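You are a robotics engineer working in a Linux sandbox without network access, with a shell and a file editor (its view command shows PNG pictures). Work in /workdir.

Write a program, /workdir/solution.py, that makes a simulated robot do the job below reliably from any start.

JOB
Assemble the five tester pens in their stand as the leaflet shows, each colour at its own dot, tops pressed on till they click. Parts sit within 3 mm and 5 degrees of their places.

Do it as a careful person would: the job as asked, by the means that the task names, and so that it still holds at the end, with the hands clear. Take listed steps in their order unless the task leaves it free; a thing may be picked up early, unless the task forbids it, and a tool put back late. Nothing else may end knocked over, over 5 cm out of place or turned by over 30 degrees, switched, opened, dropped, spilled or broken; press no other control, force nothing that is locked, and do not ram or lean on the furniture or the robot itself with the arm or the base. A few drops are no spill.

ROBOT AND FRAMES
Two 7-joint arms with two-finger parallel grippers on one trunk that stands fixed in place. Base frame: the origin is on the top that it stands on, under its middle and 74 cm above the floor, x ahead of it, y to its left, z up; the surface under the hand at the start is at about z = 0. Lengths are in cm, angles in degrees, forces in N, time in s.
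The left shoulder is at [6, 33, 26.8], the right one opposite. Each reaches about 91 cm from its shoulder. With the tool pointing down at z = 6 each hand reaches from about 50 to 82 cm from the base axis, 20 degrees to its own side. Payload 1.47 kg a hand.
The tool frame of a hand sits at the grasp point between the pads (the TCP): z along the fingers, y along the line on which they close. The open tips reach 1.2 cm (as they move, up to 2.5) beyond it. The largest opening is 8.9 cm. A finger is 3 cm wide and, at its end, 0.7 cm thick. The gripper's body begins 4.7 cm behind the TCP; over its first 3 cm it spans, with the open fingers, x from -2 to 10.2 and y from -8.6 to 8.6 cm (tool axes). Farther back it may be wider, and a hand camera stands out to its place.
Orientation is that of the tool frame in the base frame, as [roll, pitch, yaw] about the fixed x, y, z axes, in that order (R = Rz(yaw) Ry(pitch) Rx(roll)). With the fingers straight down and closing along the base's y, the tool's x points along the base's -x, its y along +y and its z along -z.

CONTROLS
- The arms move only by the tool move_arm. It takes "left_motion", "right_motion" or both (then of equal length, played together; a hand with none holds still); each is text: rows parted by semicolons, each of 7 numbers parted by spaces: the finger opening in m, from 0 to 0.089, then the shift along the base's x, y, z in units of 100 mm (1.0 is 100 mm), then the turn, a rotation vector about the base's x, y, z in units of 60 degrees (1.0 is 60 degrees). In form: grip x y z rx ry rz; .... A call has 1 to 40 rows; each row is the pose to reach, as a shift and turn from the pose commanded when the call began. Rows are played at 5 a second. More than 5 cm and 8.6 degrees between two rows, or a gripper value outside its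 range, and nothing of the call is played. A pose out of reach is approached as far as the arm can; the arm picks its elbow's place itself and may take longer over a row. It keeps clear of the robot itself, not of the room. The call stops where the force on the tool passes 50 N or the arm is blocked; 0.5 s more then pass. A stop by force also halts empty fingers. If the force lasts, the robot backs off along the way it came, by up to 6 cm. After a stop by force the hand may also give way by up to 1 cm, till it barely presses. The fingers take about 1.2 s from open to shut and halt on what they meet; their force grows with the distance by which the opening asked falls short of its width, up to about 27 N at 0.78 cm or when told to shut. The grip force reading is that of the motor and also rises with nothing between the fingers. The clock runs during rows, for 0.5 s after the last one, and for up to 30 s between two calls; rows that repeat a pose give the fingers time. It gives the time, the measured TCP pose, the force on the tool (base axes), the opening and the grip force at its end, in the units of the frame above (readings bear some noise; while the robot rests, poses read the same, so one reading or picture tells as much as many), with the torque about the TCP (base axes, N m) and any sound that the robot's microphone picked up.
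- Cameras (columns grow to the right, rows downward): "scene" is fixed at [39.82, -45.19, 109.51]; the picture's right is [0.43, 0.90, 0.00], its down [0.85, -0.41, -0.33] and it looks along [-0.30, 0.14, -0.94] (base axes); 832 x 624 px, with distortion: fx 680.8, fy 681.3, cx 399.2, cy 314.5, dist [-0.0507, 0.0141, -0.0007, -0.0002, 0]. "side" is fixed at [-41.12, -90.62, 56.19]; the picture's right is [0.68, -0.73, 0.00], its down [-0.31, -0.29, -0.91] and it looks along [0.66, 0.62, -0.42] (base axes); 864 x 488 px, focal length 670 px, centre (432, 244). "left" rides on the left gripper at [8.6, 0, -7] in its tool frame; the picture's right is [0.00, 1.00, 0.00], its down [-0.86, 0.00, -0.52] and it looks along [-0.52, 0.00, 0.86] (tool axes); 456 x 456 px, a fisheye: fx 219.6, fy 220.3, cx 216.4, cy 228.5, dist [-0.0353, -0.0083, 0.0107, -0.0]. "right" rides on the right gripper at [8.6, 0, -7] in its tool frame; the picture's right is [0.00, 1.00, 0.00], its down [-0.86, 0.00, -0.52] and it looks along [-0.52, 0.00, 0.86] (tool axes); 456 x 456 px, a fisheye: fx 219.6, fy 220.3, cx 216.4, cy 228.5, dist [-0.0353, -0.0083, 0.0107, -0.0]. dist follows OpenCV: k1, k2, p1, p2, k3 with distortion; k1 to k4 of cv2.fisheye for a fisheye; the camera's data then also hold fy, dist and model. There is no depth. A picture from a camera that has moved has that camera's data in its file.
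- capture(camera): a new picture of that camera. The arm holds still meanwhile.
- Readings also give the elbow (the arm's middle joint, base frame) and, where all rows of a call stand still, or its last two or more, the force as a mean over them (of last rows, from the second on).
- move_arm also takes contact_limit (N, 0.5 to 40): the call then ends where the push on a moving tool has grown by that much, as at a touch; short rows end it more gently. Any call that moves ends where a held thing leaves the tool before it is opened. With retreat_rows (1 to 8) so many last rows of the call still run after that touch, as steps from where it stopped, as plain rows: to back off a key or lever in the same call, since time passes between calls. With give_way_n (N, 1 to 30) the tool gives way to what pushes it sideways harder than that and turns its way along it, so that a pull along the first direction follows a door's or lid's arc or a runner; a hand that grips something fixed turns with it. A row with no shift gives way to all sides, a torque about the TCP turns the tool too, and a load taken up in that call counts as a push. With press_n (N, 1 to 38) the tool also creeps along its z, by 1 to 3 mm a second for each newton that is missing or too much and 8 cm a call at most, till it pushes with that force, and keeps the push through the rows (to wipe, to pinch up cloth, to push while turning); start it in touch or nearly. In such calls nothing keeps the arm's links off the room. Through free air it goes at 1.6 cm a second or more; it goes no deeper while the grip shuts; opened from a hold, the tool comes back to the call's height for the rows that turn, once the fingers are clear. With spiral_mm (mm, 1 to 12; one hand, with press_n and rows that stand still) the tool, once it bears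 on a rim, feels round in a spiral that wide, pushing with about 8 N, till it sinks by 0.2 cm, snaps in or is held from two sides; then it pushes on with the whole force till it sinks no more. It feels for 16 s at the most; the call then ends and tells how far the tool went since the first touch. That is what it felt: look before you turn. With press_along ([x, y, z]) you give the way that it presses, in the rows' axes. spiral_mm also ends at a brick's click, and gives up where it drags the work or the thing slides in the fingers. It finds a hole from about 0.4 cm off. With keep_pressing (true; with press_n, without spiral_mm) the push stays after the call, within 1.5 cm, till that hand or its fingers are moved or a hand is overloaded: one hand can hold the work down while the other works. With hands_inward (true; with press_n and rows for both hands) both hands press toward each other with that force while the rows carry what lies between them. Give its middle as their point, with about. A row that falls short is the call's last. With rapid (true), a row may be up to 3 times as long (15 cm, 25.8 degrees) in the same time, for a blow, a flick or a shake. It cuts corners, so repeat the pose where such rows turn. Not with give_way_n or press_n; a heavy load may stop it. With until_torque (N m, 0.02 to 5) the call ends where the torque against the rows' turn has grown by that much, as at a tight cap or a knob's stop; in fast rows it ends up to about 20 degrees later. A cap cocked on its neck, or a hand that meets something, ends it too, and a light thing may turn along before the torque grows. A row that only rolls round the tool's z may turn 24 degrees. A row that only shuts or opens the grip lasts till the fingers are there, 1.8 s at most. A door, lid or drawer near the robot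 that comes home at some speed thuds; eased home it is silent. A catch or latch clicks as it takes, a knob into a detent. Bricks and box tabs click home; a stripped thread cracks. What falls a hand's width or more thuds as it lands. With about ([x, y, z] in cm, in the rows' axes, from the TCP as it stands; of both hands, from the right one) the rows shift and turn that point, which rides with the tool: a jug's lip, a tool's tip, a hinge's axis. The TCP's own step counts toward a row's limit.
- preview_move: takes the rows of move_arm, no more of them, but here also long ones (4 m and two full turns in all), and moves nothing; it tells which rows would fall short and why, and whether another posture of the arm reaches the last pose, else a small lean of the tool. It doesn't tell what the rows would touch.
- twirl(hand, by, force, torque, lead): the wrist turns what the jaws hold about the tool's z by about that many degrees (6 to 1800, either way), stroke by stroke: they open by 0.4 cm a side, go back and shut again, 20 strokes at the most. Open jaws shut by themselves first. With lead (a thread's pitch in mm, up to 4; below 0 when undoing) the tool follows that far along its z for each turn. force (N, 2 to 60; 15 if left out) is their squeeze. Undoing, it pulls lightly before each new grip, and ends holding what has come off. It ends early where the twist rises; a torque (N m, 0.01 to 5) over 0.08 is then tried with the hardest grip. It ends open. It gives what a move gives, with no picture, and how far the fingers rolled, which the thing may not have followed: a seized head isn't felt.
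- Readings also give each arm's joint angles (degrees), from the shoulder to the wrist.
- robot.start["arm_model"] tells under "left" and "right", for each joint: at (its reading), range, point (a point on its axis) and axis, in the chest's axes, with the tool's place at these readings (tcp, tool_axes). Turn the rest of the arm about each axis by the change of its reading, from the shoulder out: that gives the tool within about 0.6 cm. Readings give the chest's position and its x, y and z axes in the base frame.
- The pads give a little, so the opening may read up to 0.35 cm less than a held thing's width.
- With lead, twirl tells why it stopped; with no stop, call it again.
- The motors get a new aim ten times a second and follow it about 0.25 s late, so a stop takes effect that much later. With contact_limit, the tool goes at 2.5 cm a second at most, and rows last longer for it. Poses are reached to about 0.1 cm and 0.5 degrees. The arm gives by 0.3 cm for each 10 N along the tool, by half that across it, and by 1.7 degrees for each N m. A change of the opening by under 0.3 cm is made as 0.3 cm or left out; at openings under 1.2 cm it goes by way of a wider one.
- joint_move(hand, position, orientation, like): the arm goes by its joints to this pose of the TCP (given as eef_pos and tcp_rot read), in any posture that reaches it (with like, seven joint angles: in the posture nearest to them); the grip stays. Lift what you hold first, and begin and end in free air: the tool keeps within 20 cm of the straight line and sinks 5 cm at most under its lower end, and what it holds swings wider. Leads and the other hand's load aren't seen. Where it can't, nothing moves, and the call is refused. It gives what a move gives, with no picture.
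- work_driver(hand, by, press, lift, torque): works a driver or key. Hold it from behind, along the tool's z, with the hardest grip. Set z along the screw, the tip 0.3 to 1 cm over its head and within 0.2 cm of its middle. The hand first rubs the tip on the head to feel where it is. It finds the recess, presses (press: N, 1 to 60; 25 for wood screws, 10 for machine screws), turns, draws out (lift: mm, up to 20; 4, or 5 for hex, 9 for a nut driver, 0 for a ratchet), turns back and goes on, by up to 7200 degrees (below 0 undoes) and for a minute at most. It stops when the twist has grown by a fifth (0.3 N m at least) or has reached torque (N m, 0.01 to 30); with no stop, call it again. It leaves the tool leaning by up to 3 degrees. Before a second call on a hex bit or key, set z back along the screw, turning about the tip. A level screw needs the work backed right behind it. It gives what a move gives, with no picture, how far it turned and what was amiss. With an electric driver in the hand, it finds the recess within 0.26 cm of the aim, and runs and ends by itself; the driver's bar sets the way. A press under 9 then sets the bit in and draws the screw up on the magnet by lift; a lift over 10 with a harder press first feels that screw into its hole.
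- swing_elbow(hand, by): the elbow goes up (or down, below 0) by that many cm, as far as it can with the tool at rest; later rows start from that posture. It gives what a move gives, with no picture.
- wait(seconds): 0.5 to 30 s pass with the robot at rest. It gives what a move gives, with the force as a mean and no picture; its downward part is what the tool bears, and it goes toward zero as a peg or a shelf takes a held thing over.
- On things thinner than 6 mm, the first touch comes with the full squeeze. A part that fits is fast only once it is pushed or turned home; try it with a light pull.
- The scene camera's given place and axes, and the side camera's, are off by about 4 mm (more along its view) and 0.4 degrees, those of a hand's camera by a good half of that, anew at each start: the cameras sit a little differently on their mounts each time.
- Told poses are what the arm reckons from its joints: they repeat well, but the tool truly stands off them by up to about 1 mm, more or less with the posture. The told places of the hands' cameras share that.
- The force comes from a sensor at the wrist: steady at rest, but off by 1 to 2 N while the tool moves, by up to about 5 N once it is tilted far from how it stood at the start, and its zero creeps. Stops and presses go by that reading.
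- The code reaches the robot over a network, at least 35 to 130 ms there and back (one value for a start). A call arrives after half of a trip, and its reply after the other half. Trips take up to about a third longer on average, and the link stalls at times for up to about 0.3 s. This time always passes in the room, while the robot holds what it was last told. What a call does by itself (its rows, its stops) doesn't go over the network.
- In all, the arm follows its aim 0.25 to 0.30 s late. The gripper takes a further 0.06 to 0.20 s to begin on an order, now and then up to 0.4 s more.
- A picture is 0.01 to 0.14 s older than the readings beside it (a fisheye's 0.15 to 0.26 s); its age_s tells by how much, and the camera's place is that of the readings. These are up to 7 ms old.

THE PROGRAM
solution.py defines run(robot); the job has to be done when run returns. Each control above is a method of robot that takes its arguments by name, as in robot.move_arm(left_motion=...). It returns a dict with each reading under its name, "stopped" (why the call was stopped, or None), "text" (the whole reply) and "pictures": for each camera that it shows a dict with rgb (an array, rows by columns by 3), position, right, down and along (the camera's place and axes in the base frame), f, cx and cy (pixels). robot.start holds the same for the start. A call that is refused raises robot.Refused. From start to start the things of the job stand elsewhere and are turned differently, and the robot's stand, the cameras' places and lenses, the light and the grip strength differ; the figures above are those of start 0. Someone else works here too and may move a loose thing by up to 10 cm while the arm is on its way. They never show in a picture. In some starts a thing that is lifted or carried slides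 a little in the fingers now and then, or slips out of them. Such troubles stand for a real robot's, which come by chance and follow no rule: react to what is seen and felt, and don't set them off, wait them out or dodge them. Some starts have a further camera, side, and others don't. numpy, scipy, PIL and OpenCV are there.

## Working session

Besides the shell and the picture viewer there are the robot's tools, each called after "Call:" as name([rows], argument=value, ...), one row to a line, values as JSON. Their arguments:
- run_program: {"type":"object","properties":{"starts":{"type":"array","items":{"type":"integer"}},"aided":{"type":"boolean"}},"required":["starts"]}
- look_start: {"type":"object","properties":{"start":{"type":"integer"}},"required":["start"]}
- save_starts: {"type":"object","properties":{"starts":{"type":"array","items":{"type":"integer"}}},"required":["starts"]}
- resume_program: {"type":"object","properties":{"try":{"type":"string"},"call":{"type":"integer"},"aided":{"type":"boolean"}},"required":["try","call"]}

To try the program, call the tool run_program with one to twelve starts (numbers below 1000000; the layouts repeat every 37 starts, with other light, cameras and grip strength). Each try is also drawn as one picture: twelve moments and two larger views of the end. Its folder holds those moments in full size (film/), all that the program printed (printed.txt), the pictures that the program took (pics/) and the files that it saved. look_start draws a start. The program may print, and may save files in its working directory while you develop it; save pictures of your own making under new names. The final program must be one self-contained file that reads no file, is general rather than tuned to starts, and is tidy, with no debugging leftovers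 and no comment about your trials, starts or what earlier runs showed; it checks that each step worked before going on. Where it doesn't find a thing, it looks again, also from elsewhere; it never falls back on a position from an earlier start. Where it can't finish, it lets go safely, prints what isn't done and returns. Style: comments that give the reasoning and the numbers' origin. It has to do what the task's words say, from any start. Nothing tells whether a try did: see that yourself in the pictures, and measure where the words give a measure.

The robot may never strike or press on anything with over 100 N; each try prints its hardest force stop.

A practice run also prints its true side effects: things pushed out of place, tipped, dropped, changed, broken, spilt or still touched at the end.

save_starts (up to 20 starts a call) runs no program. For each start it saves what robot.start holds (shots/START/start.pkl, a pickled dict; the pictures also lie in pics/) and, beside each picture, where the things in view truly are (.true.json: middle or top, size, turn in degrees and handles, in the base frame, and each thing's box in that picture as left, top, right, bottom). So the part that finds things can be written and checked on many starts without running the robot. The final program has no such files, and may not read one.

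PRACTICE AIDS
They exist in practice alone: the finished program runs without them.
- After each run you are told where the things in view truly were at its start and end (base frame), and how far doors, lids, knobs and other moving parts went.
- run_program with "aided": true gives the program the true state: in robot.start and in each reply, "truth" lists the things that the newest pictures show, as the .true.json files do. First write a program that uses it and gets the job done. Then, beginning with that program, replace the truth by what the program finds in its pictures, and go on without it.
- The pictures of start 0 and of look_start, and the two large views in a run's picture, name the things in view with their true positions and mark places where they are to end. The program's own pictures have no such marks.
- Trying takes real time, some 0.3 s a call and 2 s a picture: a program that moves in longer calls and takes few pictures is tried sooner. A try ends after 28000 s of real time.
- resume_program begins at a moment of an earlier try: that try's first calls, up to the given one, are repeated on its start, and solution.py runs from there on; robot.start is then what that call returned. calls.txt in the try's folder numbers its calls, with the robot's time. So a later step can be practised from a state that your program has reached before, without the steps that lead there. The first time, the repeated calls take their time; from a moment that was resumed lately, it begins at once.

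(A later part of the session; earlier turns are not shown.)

```bash
cd /workdir; ls; wc -l src/*.py dbg.py; cat build.sh; cat src/00_head.py src/10_geometry.py src/20_body.py
```

```text
a.txt
aid.py
b.txt
build.sh
cal.pkl
data.py
dbg.py
dir.pkl
exp.py
exp_collect.py
fix.pkl
job0.py
k0.py
kin0.py
lib0.py
off.py
pics
runs
saved.py
shots
solution.py
src
start0
t1.py
t10.py
t11.py
t12.py
t13.py
t14.py
t15.py
t16.py
t17.py
t18.py
t19.py
t2.py
t20.py
t21.py
t22.py
t23.py
t24.py
t25.py
t26.py
t27.py
t3.py
t4.py
t5.py
t6.py
t7.py
t8.py
t9.py
truth.py
tw.py
v
   10 src/00_head.py
  102 src/10_geometry.py
  129 src/20_body.py
  192 src/30_motion.py
   43 src/40_parts.py
   96 src/45_kit.py
  137 src/50_holds.py
   98 src/55_pushes.py
  362 src/60_seeing.py
  163 src/70_bench.py
  333 src/80_job.py
   93 dbg.py
 1758 total
#!/bin/bash
# usage: build.sh [extra files...]
cd /workdir
python3 - "$@" <<'P'
import glob,sys
parts=[open(f).read().strip('\n') for f in sorted(glob.glob('src/*.py'))+sys.argv[1:]]
open('solution.py','w').write('\n\n\n'.join(parts)+'\n')
P
import collections
import functools
import itertools

import cv2
import numpy as np
from scipy import ndimage
from scipy.optimize import least_squares
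from scipy.sparse.csgraph import dijkstra
from scipy.spatial.transform import Rotation
# ---------------------------------------------------------------- geometry

UP = np.array([0.0, 0.0, 1.0])


def unit(v):
    v = np.asarray(v, float)
    return v / np.maximum(np.linalg.norm(v, axis=-1, keepdims=True), 1e-12)


def turn(axis, degrees):
    return Rotation.from_rotvec(unit(axis) * np.radians(degrees)).as_matrix()


def heading(degrees):
    return np.stack(np.broadcast_arrays(np.cos(np.radians(degrees)), np.sin(np.radians(degrees)), 0.0), -1)


def bearing(v):
    return np.degrees(np.arctan2(v[1], v[0]))


def tool_axes(z, x):
    """The tool's orientation with the fingers along z and the camera's side toward x."""
    z = unit(z)
    x = unit(np.asarray(x, float) - z * np.dot(x, z))
    return np.column_stack([x, np.cross(z, x), z])


def angle_between(Ra, Rb):
    return np.degrees(Rotation.from_matrix(Ra @ Rb.T).magnitude())


class Box:
    def __init__(self, centre, axes, size):
        self.centre, self.axes, self.half = np.asarray(centre, float), axes, np.asarray(size, float) / 2
        self.bound = np.linalg.norm(self.half)

    def distance(self, points):
        d = np.abs((points - self.centre) @ self.axes) - self.half
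        outside = np.maximum(d, 0)
        return np.sqrt(np.einsum('...i,...i', outside, outside)) + np.minimum(d.max(-1), 0)

    def hides(self, points, eye):
        """Whether the box lies between the eye and each point."""
        start, ray = (eye - self.centre) @ self.axes, (points - eye) @ self.axes + 1e-9
        a, b = (-self.half - start) / ray, (self.half - start) / ray
        enters, leaves = np.minimum(a, b).max(-1), np.maximum(a, b).min(-1)
        return (enters < leaves) & (enters < 1) & (leaves > 0)


class Rod:
    """A cylinder with flat ends from a to b."""

    def __init__(self, a, b, radius):
        a, b = np.asarray(a, float), np.asarray(b, float)
        self.centre, self.axis, self.radius = (a + b) / 2, unit(b - a), radius
        self.half = np.linalg.norm(b - a) / 2
        self.bound = self.half + radius

    def distance(self, points):
        d = points - self.centre
        s = d @ self.axis
        across = np.sqrt(np.maximum(np.einsum('...i,...i', d, d) - s * s, 0)) - self.radius
        along = np.abs(s) - self.half
        return np.hypot(np.maximum(across, 0), np.maximum(along, 0)) + np.minimum(np.maximum(across, along), 0)

    def hides(self, points, eye):
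        axes = tool_axes(self.axis, eye - self.centre)
        return Box(self.centre, axes, 2 * np.array([self.radius, self.radius, self.half])).hides(points, eye)


class Place:
    """A level frame."""

    def __init__(self, origin, yaw):
        self.origin, self.yaw, self.axes = np.asarray(origin, float), yaw, turn(UP, yaw)

    def at(self, points):
        return self.origin + points @ self.axes.T

    def box(self, centre, size):
        return Box(self.at(centre), self.axes, size)

    def moved(self, change):
        return Place(self.origin + change[:3], self.yaw + change[3])

    def grid(self, half_x, half_y, pitch):
        x, y = (np.arange(-round(half / pitch), round(half / pitch) + 1) * pitch for half in (half_x, half_y))
        return self.at(np.stack(np.broadcast_arrays(x[:, None], y, 0), -1))


def ramp(x, low, high):
    return np.clip((x - low) / (high - low), 0, 1)


def clearance(solids, points, radii):
    """The least gap between the solids and each set of balls (sets x balls x 3)."""
    gap = np.full(points.shape[:-1], 99.0)
    for solid in solids:
        gap = np.minimum(gap, solid.distance(points))
    return (gap - radii).min(-1)
# ---------------------------------------------------------------- the robot's body

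# Balls that cover the right arm, fitted to its outline in the cameras; the left arm is its mirror image.
# Each row: link, place from the shoulder with all joints at zero, radius.
ARM_BALLS = np.array([
    (0, 0, 0, -24, 5.5), (0, 0, 0, -18, 4.8), (0, 0, 0, -12, 5.0),
    (1, 0, 0, -6, 5.2), (1, 0, -2.5, 0, 5.5), (1, 0, 3, 0, 5.5),
    (2, 0, 7.5, 0, 5.2), (2, 0, 7.5, 6, 4.8), (2, 0, 3.5, 12, 5.2), (2, 0, -2, 12, 5.2), (2, 0, 0, 17, 5.0),
    (3, 0, 0, 22, 5.0), (3, 5.25, 2.5, 29.3, 5.0), (3, 5.25, -2.5, 29.3, 5.0),
    (4, 5.25, -7, 29.3, 4.6), (4, 2, -7.5, 34, 4.2), (4, -2.5, -7, 38, 4.5), (4, -2.5, 0, 38, 4.8),
    (4, -2.5, 0, 44, 4.6),
    (5, -2.5, 0, 49, 4.6), (5, -2.5, -4, 54, 3.6), (5, -2.5, -7, 58.5, 3.2), (5, -2.5, -6.5, 63.55, 4.2),
    (6, -2.5, -1, 63.55, 4.4), (6, -2.5, 4, 63.55, 4.4), (6, -10.1, 0, 61, 4.5), (6, -10.1, 0, 67, 4.3),
    (7, -10.1, 0, 72, 4.2)])
# The gripper's housing, its connector box, and the camera on its bracket (tool frame: x, y, z, radius).
PALM_BALLS = np.array([
    (0, 0, -6.7, 2.3), (0, 3.2, -6.7, 2.3), (0, -3.2, -6.7, 2.3), (0, 2.3, -10, 3.4), (0, -2.3, -10, 3.4),
    (0, 0, -13.5, 4.3), (-4.2, 1, -10, 2.3), (-4.2, -1, -10, 2.3), (6, 0, -11.3, 1.3), (9.3, 0, -8.2, 2.6)])
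# One finger: x, distance outward from its pad, z from its tip, radius. It is 0.7 cm thick at the tip and
# 1.35 cm from 1.2 cm back. Bare points let the corners come within a millimetre of the work.
FINGER_POINTS = np.array(
    [(x, out, z, 0) for x in np.linspace(-1.5, 1.5, 7) for z, thick in ((0, 0.7), (-0.6, 0.85)) for out in (0, thick)]
    + [(x, out, z, 0) for x in np.linspace(-1.5, 1.5, 5) for out in (0, 1.35) for z in (-1.2, -2.1, -3.0, -3.9)])
KNUCKLE_BALLS = np.array([(0.5, 0.9, -5.0, 1.05), (-0.5, 0.9, -5.0, 1.05), (0, 2.6, -5.6, 1.2), (0, 3.9, -6.8, 1.4)])
FINGER_BALLS = np.array([(x, 0.55, z, 0.95) for x in (-0.8, 0.8) for z in (-0.7, -2.1, -3.5)])
# The camera mast between the arms, with the bracket at its foot and the head on top.
MAST = [Box([1, 0, 6.5], np.eye(3), [19, 11, 13]), Rod([0, 0, 10], [-20, 0, 75], 2.5),
        Box([-14, 0, 78], np.eye(3), [16, 24, 14])]
FEET = [Rod([6, y, -20], [6, y, 25], 5.2) for y in (-33, 33)]
CAMERA_PLACE = np.array([8.6, 0.0, -7.0])


def finger_reach(opening):
    """How far the tips stand beyond the TCP: they swing on 5.5 cm links, from 2.5 cm to 1.2 cm when open."""
    return np.sqrt(5.5 ** 2 - (opening / 2 - 0.9) ** 2) - 3.0


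def both_fingers(shape, opening):
    """The points of both fingers in the tool frame, for one opening or for each of several."""
    one = shape + np.stack(np.broadcast_arrays(0, opening / 2, finger_reach(opening), 0), -1)[..., None, :]
    return np.concatenate([one, one * [1, -1, 1, 1]], -2)


def hand_balls(opening):
    return np.vstack([PALM_BALLS, both_fingers(np.vstack([KNUCKLE_BALLS, FINGER_BALLS]), opening)])


def placed(points, positions, orientations):
    """Points of the tool frame in the base frame, for each of several tool poses."""
    return points[..., :3] @ np.swapaxes(orientations, -1, -2) + positions[..., None, :]


class Arm:
    """Kinematics of one arm, for many postures at once (rows of seven joint angles)."""

    def __init__(self, model, chest):
        R, t, points, axes = np.eye(3), np.zeros(3), [], []
        for axis, point, at in zip(model['axis'], model['point'], model['at']):
            points.append(R @ point + t)
            axes.append(R @ unit(axis))
            back = turn(axis, -at)
            R, t = R @ back, t + R @ (point - back @ point)
        self.points, self.axes = np.array(points) + chest, np.array(axes)
        self.tcp = R @ model['tcp'] + t + chest
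        self.tool = Rotation.from_matrix(R @ np.transpose(model['tool_axes'])).as_matrix()
        self.low, self.high = np.transpose(model['range'])
        self.cross = np.array([np.cross(np.eye(3), axis) for axis in self.axes])
        self.mirror = np.sign(self.axes[0, 2])
        self.link = ARM_BALLS[:, 0].astype(int)
        self.balls = self.points[0] + ARM_BALLS[:, 1:4] * [1, self.mirror, 1]

    def frames(self, q):
        q = np.radians(np.atleast_2d(q))[..., None, None]
        steps = np.eye(3) + np.sin(q) * self.cross + (1 - np.cos(q)) * (self.cross @ self.cross)
        R, t = np.empty((len(q), 8, 3, 3)), np.zeros((len(q), 8, 3))
        R[:, 0] = np.eye(3)
        for i, point in enumerate(self.points):
            R[:, i + 1] = R[:, i] @ steps[:, i]
            t[:, i + 1] = t[:, i] + R[:, i] @ point - R[:, i + 1] @ point
        return R, t

    def pose(self, q):
        R, t = self.frames(q)
        return R[:, 7] @ self.tcp + t[:, 7], R[:, 7] @ self.tool

    def jacobian(self, q):
        """Also the pose. A radian of turn is weighed as 20 cm, the length of the hand."""
        R, t = self.frames(q)
        position = R[:, 7] @ self.tcp + t[:, 7]
        axes = np.einsum('nkij,kj->nki', R[:, :7], self.axes)
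        points = np.einsum('nkij,kj->nki', R[:, :7], self.points) + t[:, :7]
        J = np.concatenate([np.cross(axes, position[:, None] - points), 20 * axes], 2)
        return J, position, R[:, 7] @ self.tool

    def solve(self, positions, orientations, q, steps=30):
        """Damped least squares from the postures q. Gives the postures and which of them reach their pose."""
        q = np.array(np.atleast_2d(q), float)
        for _ in range(steps):
            J, position, R = self.jacobian(q)
            twist = Rotation.from_matrix(orientations @ np.swapaxes(R, 1, 2)).as_rotvec()
            error = np.hstack([positions - position, 20 * twist])
            if np.abs(error).max() < 0.01:
                break
            step = np.degrees(J @ np.linalg.solve(np.swapaxes(J, 1, 2) @ J + np.eye(6), error[..., None]))[..., 0]
            step *= np.minimum(1, 25 / np.maximum(np.abs(step).max(1), 1e-9))[:, None]
            q = np.clip(q + step, self.low, self.high)
        return q, np.linalg.norm(error, axis=1) < 0.06

    def slack(self, q):
        """Degrees left to the nearest joint limit."""
        return np.minimum(q - self.low, self.high - q).min(-1)

    def agility(self, q):
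        """The least speed of the tool per joint speed (cm a radian); it goes to zero at a singular posture."""
        J = self.jacobian(q)[0]
        return np.sqrt(np.maximum(np.linalg.eigvalsh(np.swapaxes(J, 1, 2) @ J)[:, 0], 0))

    def body(self, q, on_tool):
        """Centres and radii of the arm's balls, followed by those that ride on the tool."""
        R, t = self.frames(q)
        arm = np.einsum('nkij,kj->nki', R[:, self.link], self.balls) + t[:, self.link]
        tool = placed(on_tool, R[:, 7] @ self.tcp + t[:, 7], R[:, 7] @ self.tool)
        return np.concatenate([arm, tool], 1), np.concatenate([ARM_BALLS[:, 4], on_tool[:, 3]])

    def own_gap(self, centres, radii):
        """The least gap between links of this arm that can fold against each other."""
        link = np.concatenate([self.link, np.full(len(radii) - len(self.link), 8)])
        i, j = np.nonzero((link[:, None] <= 2) & (link >= 5) | (link[:, None] <= 4) & (link == 8))
        return (np.linalg.norm(centres[:, i] - centres[:, j], axis=-1) - radii[i] - radii[j]).min(-1)
```

```bash
cd /workdir; cat src/30_motion.py src/40_parts.py src/45_kit.py
```

```text
# ---------------------------------------------------------------- moving

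class Trouble(Exception):
    """A step did not work out; the caller may look again and retry."""


class Balls:
    def __init__(self, centres, radii):
        self.centres, self.radii = centres, radii

    def distance(self, points):
        squared = (np.einsum('...i,...i', points, points)[..., None] - 2 * points @ self.centres.T
                   + np.einsum('ki,ki->k', self.centres, self.centres))
        return (np.sqrt(np.maximum(squared, 0)) - self.radii).min(-1)


class Hand:
    """One arm with its gripper and camera. `readings` is shared by both hands; `held` is the part in the fingers,
    in the tool frame."""

    # Resting posture: drawn back over its own foot with the hand 65 cm up, above the other arm's work.
    REST = np.array([15.0, -45.0, 0.0, 105.0, 0.0, 40.0, 0.0])

    def __init__(self, robot, side, readings):
        self.robot, self.side, self.readings = robot, side, readings
        self.arm = Arm(robot.start['arm_model'][side], np.array(robot.start['chest position']))
        self.opening = min(readings[side + '_width'], 8.9)
        self.held, self.grip, self.other = None, 0, None
        self.mount, self.white = np.zeros(6), np.ones(3)
        self.random, self.heard = np.random.default_rng(0), ''

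    position = property(lambda self: np.array(self.readings[self.side + '_eef_pos']))
    R = property(lambda self: Rotation.from_euler('xyz', self.readings[self.side + '_tcp_rot'], True).as_matrix())
    q = property(lambda self: np.array(self.readings[self.side + '_joint angles']))
    width = property(lambda self: self.readings[self.side + '_width'])
    parked = property(lambda self: np.abs(self.q - self.REST).max() < 12)
    load = property(lambda self: self.held.in_room(self.position, self.R))

    def shape(self):
        """Balls that cover the gripper and what it carries."""
        return np.vstack([hand_balls(max(self.opening, self.width))] + ([self.held.balls()] if self.held else []))

    def as_solid(self, q):
        centres, radii = self.arm.body(q, hand_balls(self.opening))
        return Balls(centres[0], radii)

    def gaps(self, q, on_tool, solids, other_q=None):
        """The least gap to the things around, the mast, the other arm and itself, for each posture."""
        centres, radii = self.arm.body(q, on_tool)
        other = self.other.as_solid(self.other.q if other_q is None else other_q)
        free = np.count_nonzero(self.arm.link <= 1)
        around = clearance(solids + MAST + [other], centres[:, free:], radii[free:])
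        return np.minimum(around, self.arm.own_gap(centres, radii))

    def shift(self, shift, twist=np.zeros(3), step=2.5, rest=1, **options):
        """Goes straight by `shift` in rows of `step` cm (6 degrees at most) and stands for `rest` rows."""
        count = int(np.clip(np.ceil(max(np.linalg.norm(shift) / step, np.linalg.norm(twist) / 6)), 1, 40 - rest))
        shares = np.minimum(np.arange(1, count + rest + 1) / count, 1)
        rows = '; '.join(' '.join('%.5f' % v for v in [self.opening / 100, *(shift * s / 10), *(twist * s / 60)])
                         for s in shares)
        reply = self.robot.move_arm(**{self.side + '_motion': rows}, **options)
        self.readings.update(reply)
        self.heard += ' '.join(line for line in reply['text'].splitlines() if line.startswith('heard'))
        return reply

    def reach(self, position, R, **options):
        """A straight move through free air, which has to arrive."""
        twist = Rotation.from_matrix(R @ self.R.T).as_rotvec(degrees=True)
        reply = self.shift(position - self.position, twist * (np.linalg.norm(twist) > 0.3), **options)
        if reply['stopped'] or np.linalg.norm(self.position - position) > 0.5 or angle_between(self.R, R) > 2.5:
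            raise Trouble('the %s hand was stopped short' % self.side)

    def aim(self, point, target):
        """Brings a point of the tool frame to the target. Joint friction leaves each move about 0.05 cm off,
        so smaller errors are not worth a further move."""
        for _ in range(3):
            error = target - self.position - self.R @ point
            if np.linalg.norm(error[:2]) < 0.06 and abs(error[2]) < 0.15:
                break
            self.shift(error * (1 if np.linalg.norm(error) > 0.2 else 0.8), step=1.5)

    def set_opening(self, opening):
        if abs(opening - self.opening) > 0.05:
            self.opening = opening
            self.shift(np.zeros(3), rest=3)

    def look(self):
        """A picture is up to 0.26 s old, so the arm first has to stand still."""
        self.robot.wait(seconds=0.5)
        picture = self.robot.capture(camera=self.side)['pictures'][self.side]
        return View(picture, gripper_outline(self.position, self.R, self.width), self.mount, self.white)

    def route(self, goal, solids, detour):
        """Postures from here to the goal whose straight joint moves keep clear: a lazily checked road map.
        It also goes round singular postures, where the robot refuses joint moves."""
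        start, shape = self.q, self.shape()
        need = min(2.5, self.gaps(np.array([start, goal]), shape, solids).min() - 0.3)
        agility = min(3.5, 0.85 * self.arm.agility(np.array([start, goal])).min())
        weight = np.array([1.5, 1.5, 1, 1.2, 0.6, 0.6, 0.4])

        def fit(q):
            return ((self.gaps(q, shape, solids) > need) & (self.arm.agility(q) > agility)
                    & (self.arm.slack(q) > -0.5) & (self.arm.pose(q)[0][:, 0] > -15))

        def passable(a, b):
            count = int(np.abs((b - a) * weight).sum() / 3) + 2
            return fit(a + np.linspace(0, 1, count + 2)[1:-1, None] * (b - a)).all()

        if not detour and passable(start, goal):
            return [goal]
        for spread, count in ((12, 60), (35, 150), (70, 300)):
            share = np.clip(self.random.uniform(-0.3, 1.3, (3 * count, 1)), 0, 1)
            noise = self.random.normal(0, spread, (3 * count, 7)) * self.random.uniform(0.2, 1, (3 * count, 1))
            nodes = np.clip(start + share * (goal - start) + noise, self.arm.low + 5, self.arm.high - 5)
            nodes = np.vstack([start, goal, nodes[self.gaps(nodes, shape, solids) > need + 1][:count]])
            # Each stop costs as much as 25 degrees, so few long legs are preferred.
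            cost = np.linalg.norm((nodes[:, None] - nodes) * weight, axis=-1)
            cost = cost * (1 + cost / 400) + 25
            cost[0, 1] = cost[1, 0] = np.inf
            passed = set()
            for _ in range(3 * count):
                before = dijkstra(cost, indices=0, return_predecessors=True)[1]
                if before[1] < 0:
                    break
                path = [1]
                while path[-1] != 0:
                    path.append(before[path[-1]])
                for a, b in zip(path, path[1:]):
                    if (a, b) not in passed and not passable(nodes[a], nodes[b]):
                        cost[a, b] = cost[b, a] = np.inf
                        break
                    passed.add((a, b))
                else:
                    return list(nodes[path[-2::-1]])
        raise Trouble('no free way for the %s arm' % self.side)

    def travel(self, goal, solids):
        """Moves by the joints along a planned route, in legs so short that the arm takes them straight.
        Where a leg is refused or ends in another posture, a new route with shorter legs is planned from there."""
        for attempt, longest in enumerate((45, 25, 15, 15, 45)):
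            nodes = [self.q] + self.route(goal, solids, detour=attempt > 1)
            legs = [a + share * (b - a) for a, b in zip(nodes, nodes[1:]) for share in np.linspace(
                0, 1, 1 + int(np.ceil(np.abs((b - a) * [1, 1, 1, 1, 0.8, 0.8, 0.5]).max() / longest - 0.01)))[1:]]
            if all(self.joint_step(q) for q in legs):
                return
        raise Trouble('the %s arm did not arrive' % self.side)

    def joint_step(self, q):
        position, R = (v[0] for v in self.arm.pose(q))
        try:
            reply = self.robot.joint_move(hand=self.side, position=position.tolist(), like=q.tolist(),
                                          orientation=Rotation.from_matrix(R).as_euler('xyz', True).tolist())
        except self.robot.Refused:
            return False
        self.readings.update(reply)
        if reply['stopped']:
            raise Trouble('the %s arm was stopped on its way' % self.side)
        return np.abs(self.q - q).max() < 20

    def postures(self, stations, R, on_tool, solids, seeds):
        """Postures for several tool poses, each to be taken through its stations (poses x stations x 3).

        Gives for each pose and seed the posture at the first station and a cost (inf where it won't do).
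        Room to the joint limits matters: near one the controller throws the elbow about to get further.
        """
        arm, count = self.arm, len(R)
        stations, R = np.repeat(stations, seeds, 0), np.repeat(R, seeds, 0)
        wrist = stations[:, -1] - 25 * R[:, :, 2] - arm.points[0]
        toward = arm.mirror * np.degrees(np.arctan2(wrist[:, 1], wrist[:, 0]))
        q = self.random.normal([0, -10, 0, 125, 0, 60, 0], [30, 20, 0, 15, 60, 35, 110], (len(R), 7))
        q[:, 2] = -q[:, 0]
        q[:, 0] += toward
        q[::seeds] = self.q
        q, cost = np.clip(q, arm.low + 10, arm.high - 10), np.zeros(len(R))
        live = np.arange(len(R))
        for k in range(stations.shape[1] - 1, -1, -1):
            last = k == stations.shape[1] - 1
            found, reached = arm.solve(stations[live, k], R[live], q[live], 30 if last else 8)
            good = reached & (arm.slack(found) > 4) & (last | (np.abs(found - q[live]).max(1) < 35))
            live, found = live[good], found[good]
            if not len(live):
                break
            gap, agility = self.gaps(found, on_tool, solids, self.REST), arm.agility(found)
            strain = (np.maximum(0, 1 - arm.slack(found) / 25) ** 2 * 3 + np.maximum(0, 1 - gap / 5) ** 2 * 3
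                      + np.maximum(0, 1 - agility / 8) ** 2 * 3 + np.maximum(0, np.abs(found[:, 1]) - 60) / 60)
            q[live], cost[live] = found, np.maximum(cost[live], strain)
            live = live[(gap > 0.8) & (agility > 3)]
            if not len(live):
                break
        result = np.full(len(R), np.inf)
        result[live] = cost[live]
        return q.reshape(count, seeds, 7), result.reshape(count, seeds)
# ---------------------------------------------------------------- the parts

COLOURS = ('black', 'blue', 'red', 'green', 'orange')
# Each part as cylinders (from, to, radius) along its axis, counted from the end that points down in the pen.
# The last one is white or clear, the others have the pen's colour. All sizes are measured in rectified pictures.
SHAPES = {'barrel': ((0, 1.0, 0.35), (1.0, 2.0, 0.48), (2.0, 5.7, 0.62), (5.7, 11.8, 0.58)),
          'refill': ((0.6, 9.0, 0.23), (9.0, 10.5, 0.3)),
          'top': ((0, 0.8, 0.4), (0.8, 2.8, 0.65), (2.8, 3.6, 0.43))}


class Part:
    def __init__(self, kind, colour, tip, axis):
        self.kind, self.colour, self.tip, self.axis = kind, colour, np.asarray(tip, float), unit(axis)
        self.length, self.radius = SHAPES[kind][-1][1], max(r for _, _, r in SHAPES[kind])

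    key = property(lambda self: (self.kind, self.colour))
    name = property(lambda self: '%s %s' % (self.colour, self.kind))
    centre = property(lambda self: self.at(self.length / 2))
    upright = property(lambda self: self.axis[2] > 0.9)

    def at(self, along):
        return self.tip + np.multiply.outer(along, self.axis)

    def placed(self, tip, axis):
        return Part(self.kind, self.colour, tip, axis)

    def in_tool(self, position, R):
        return self.placed((self.tip - position) @ R, self.axis @ R)

    def in_room(self, position, R):
        return self.placed(position + R @ self.tip, R @ self.axis)

    def moved(self, change, pivot, axes=np.eye(3)):
        """Shifted, and turned about the pivot, by six figures (cm and degrees) in the given axes."""
        R = Rotation.from_rotvec(axes @ change[3:], degrees=True).as_matrix()
        return self.placed(pivot + R @ (self.tip - pivot) + axes @ change[:3], R @ self.axis)

    def solids(self):
        return [Rod(self.at(a), self.at(b), r) for a, b, r in SHAPES[self.kind]]

    def balls(self):
        along = np.linspace(0.3, self.length - 0.3, int(self.length) + 2)
        return np.column_stack([self.at(along), np.full(len(along), self.radius + 0.1)])
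# ---------------------------------------------------------------- the kit

# The stand, from the middle of its top: five holes and, 2.8 cm beside them, five coloured dots.
ROW = np.arange(2, -3, -1) * 4.2
HOLES, DOTS = (np.array([(x, y, 0) for y in ROW]) for x in (0.8, -2.0))
DISCS, DISC_RADIUS = np.vstack([HOLES, DOTS]), 0.67
STAND = np.array([7.0, 23.0, 5.0])
# The board, from the middle of its top, with the wooden pieces on it (middle, size): the tops' rack, the refills'
# block and the barrels' two rails.
BOARD = np.array([18.0, 77.0, 0.9])
WOOD = (((-4.25, -26, 0.8), (3.5, 21, 1.6)), ((3.75, -26, 2.1), (3.5, 21, 4.2)),
        ((-3.0, 26, 0.8), (1.2, 21, 1.6)), ((3.5, 26, 0.8), (1.2, 21, 1.6)))
# Where the middle one of five parts is kept on the board: its tip and its axis.
KEPT = {'barrel': ((-5.8, 26, 1.8), (1, 0, 0)), 'refill': ((3.75, -26, 0.4), UP), 'top': ((-4.25, -26, 0.8), UP)}
# Height over the stand's top of each fitted part's tip, and of the rim that it goes through.
SEAT = {'barrel': -4.4, 'refill': -4.3, 'top': 6.6}
RIM = {'barrel': 0.0, 'refill': 7.4, 'top': 7.4}


class Surroundings:
    """What may stand around the free zones: nothing steeper than 2 in 1, nor higher than the leaflet (27 cm)."""

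    def __init__(self, *zones):
        self.zones = [Rod([6, y, -200], [6, y, 200], 16) for y in (-33, 33)] + list(zones)

    def distance(self, points):
        outside = np.min([zone.distance(points) for zone in self.zones], 0)
        return np.maximum(points[..., 2] - 27, (points[..., 2] - 2 * outside) / np.sqrt(5))


def wall(direction, distance):
    """Everything beyond that distance along a level direction."""
    return Box(np.multiply(direction, distance + 100), tool_axes(UP, direction), [200, 600, 600])


class Kit:
    """Where the board and the stand are. `order` names the colour of each dot."""

    def __init__(self, board, stand, order):
        self.board, self.stand, self.order = board, stand, order

    table = property(lambda self: wall_below(self.board.origin[2] - BOARD[2]))
    plate = property(lambda self: self.board.box(-BOARD[2] / 2 * UP, BOARD))
    holder = property(lambda self: self.stand.box(-STAND[2] / 2 * UP, STAND))
    wood = property(lambda self: [self.board.box(*piece) for piece in WOOD])
    # The floor's height is well known and fingers have to come close to it, so it counts as 0.35 cm lower.
    floors = property(lambda self: [Box(b.centre - 0.35 * UP, b.axes, 2 * b.half) for b in (self.table, self.plate)])
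    solids = property(lambda self: self.floors + [self.holder] + self.wood)

    def hole(self, colour):
        return self.stand.at(HOLES[self.order.index(colour)])

    def fitted(self, kind, colour):
        return Part(kind, colour, self.hole(colour) + SEAT[kind] * UP, UP)

    def slots(self, kind, colour):
        tip, axis = KEPT[kind]
        return [Part(kind, colour, self.board.at(np.add(tip, [0, y, 0])), self.board.axes @ axis) for y in ROW]

    def spots(self):
        """Flat places to lay a part on, with a cost: between the emptied rails, or on the emptied block."""
        return ([(self.board.at(np.array([0.25, y, 0])), 0) for y in (20, 25, 30)]
                + [(self.board.at(np.array([3.75, y, 0])), 1) for y in (-19.7, -23.9, -28.1, -32.3)])

    def floor(self, points):
        """The height of what a lying part rests on at these points; on the rails that is their notches."""
        height = np.full(points.shape[:-1], self.board.origin[2] - BOARD[2])
        for box, notch in zip([self.plate, self.holder] + self.wood, (0, 0, 0, 0, 0.4, 0.4)):
            over = (np.abs((points - box.centre) @ box.axes) < box.half)[..., :2].all(-1)
            height = np.where(over, np.maximum(height, box.centre[2] + box.half[2] - notch), height)
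        return height

    def lying(self, kind, colour, middle, yaw):
        """The part as it comes to rest there: at the slope that brings its middle lowest."""
        part = Part(kind, colour, middle, heading(yaw))
        along, radius = np.array([(s, r) for a, b, r in SHAPES[kind] for s in np.linspace(a + 0.15, b - 0.15, 7)]).T
        along -= part.length / 2
        slopes = np.radians(np.arange(-30, 31))[:, None]
        # A step too high to lean on is a wall, and the part's end only seems to be over it.
        floor, level = self.floor(part.at(along)), self.floor(part.tip)
        floor[floor > level + 0.3 * part.length] = level
        heights = (floor + radius * np.cos(slopes) - along * np.sin(slopes)).max(1)
        best = np.argmin(heights + 0.02 * np.abs(slopes[:, 0]))
        axis = part.axis * np.cos(slopes[best]) + UP * np.sin(slopes[best])
        return part.placed([*middle[:2], heights[best]] - axis * part.length / 2, axis)

    def keep_out(self):
        """The arms stay low only over the board and toward the robot, as the leaflet and other work stand close
        to it. They also keep from the wall behind the table and from the doorway beyond its left end."""
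        x, y, _ = self.board.origin
        return [Surroundings(self.board.box([-40.5, 0, 0], [100, 99, 400])), wall([1, 0, 0], x + 36),
                Box([x + 46, y + 111, 0], np.eye(3), [100, 100, 400]), wall([0, 1, 0], 62)]


def wall_below(height):
    return Box([0, 0, height - 5], np.eye(3), [400, 400, 10])
```

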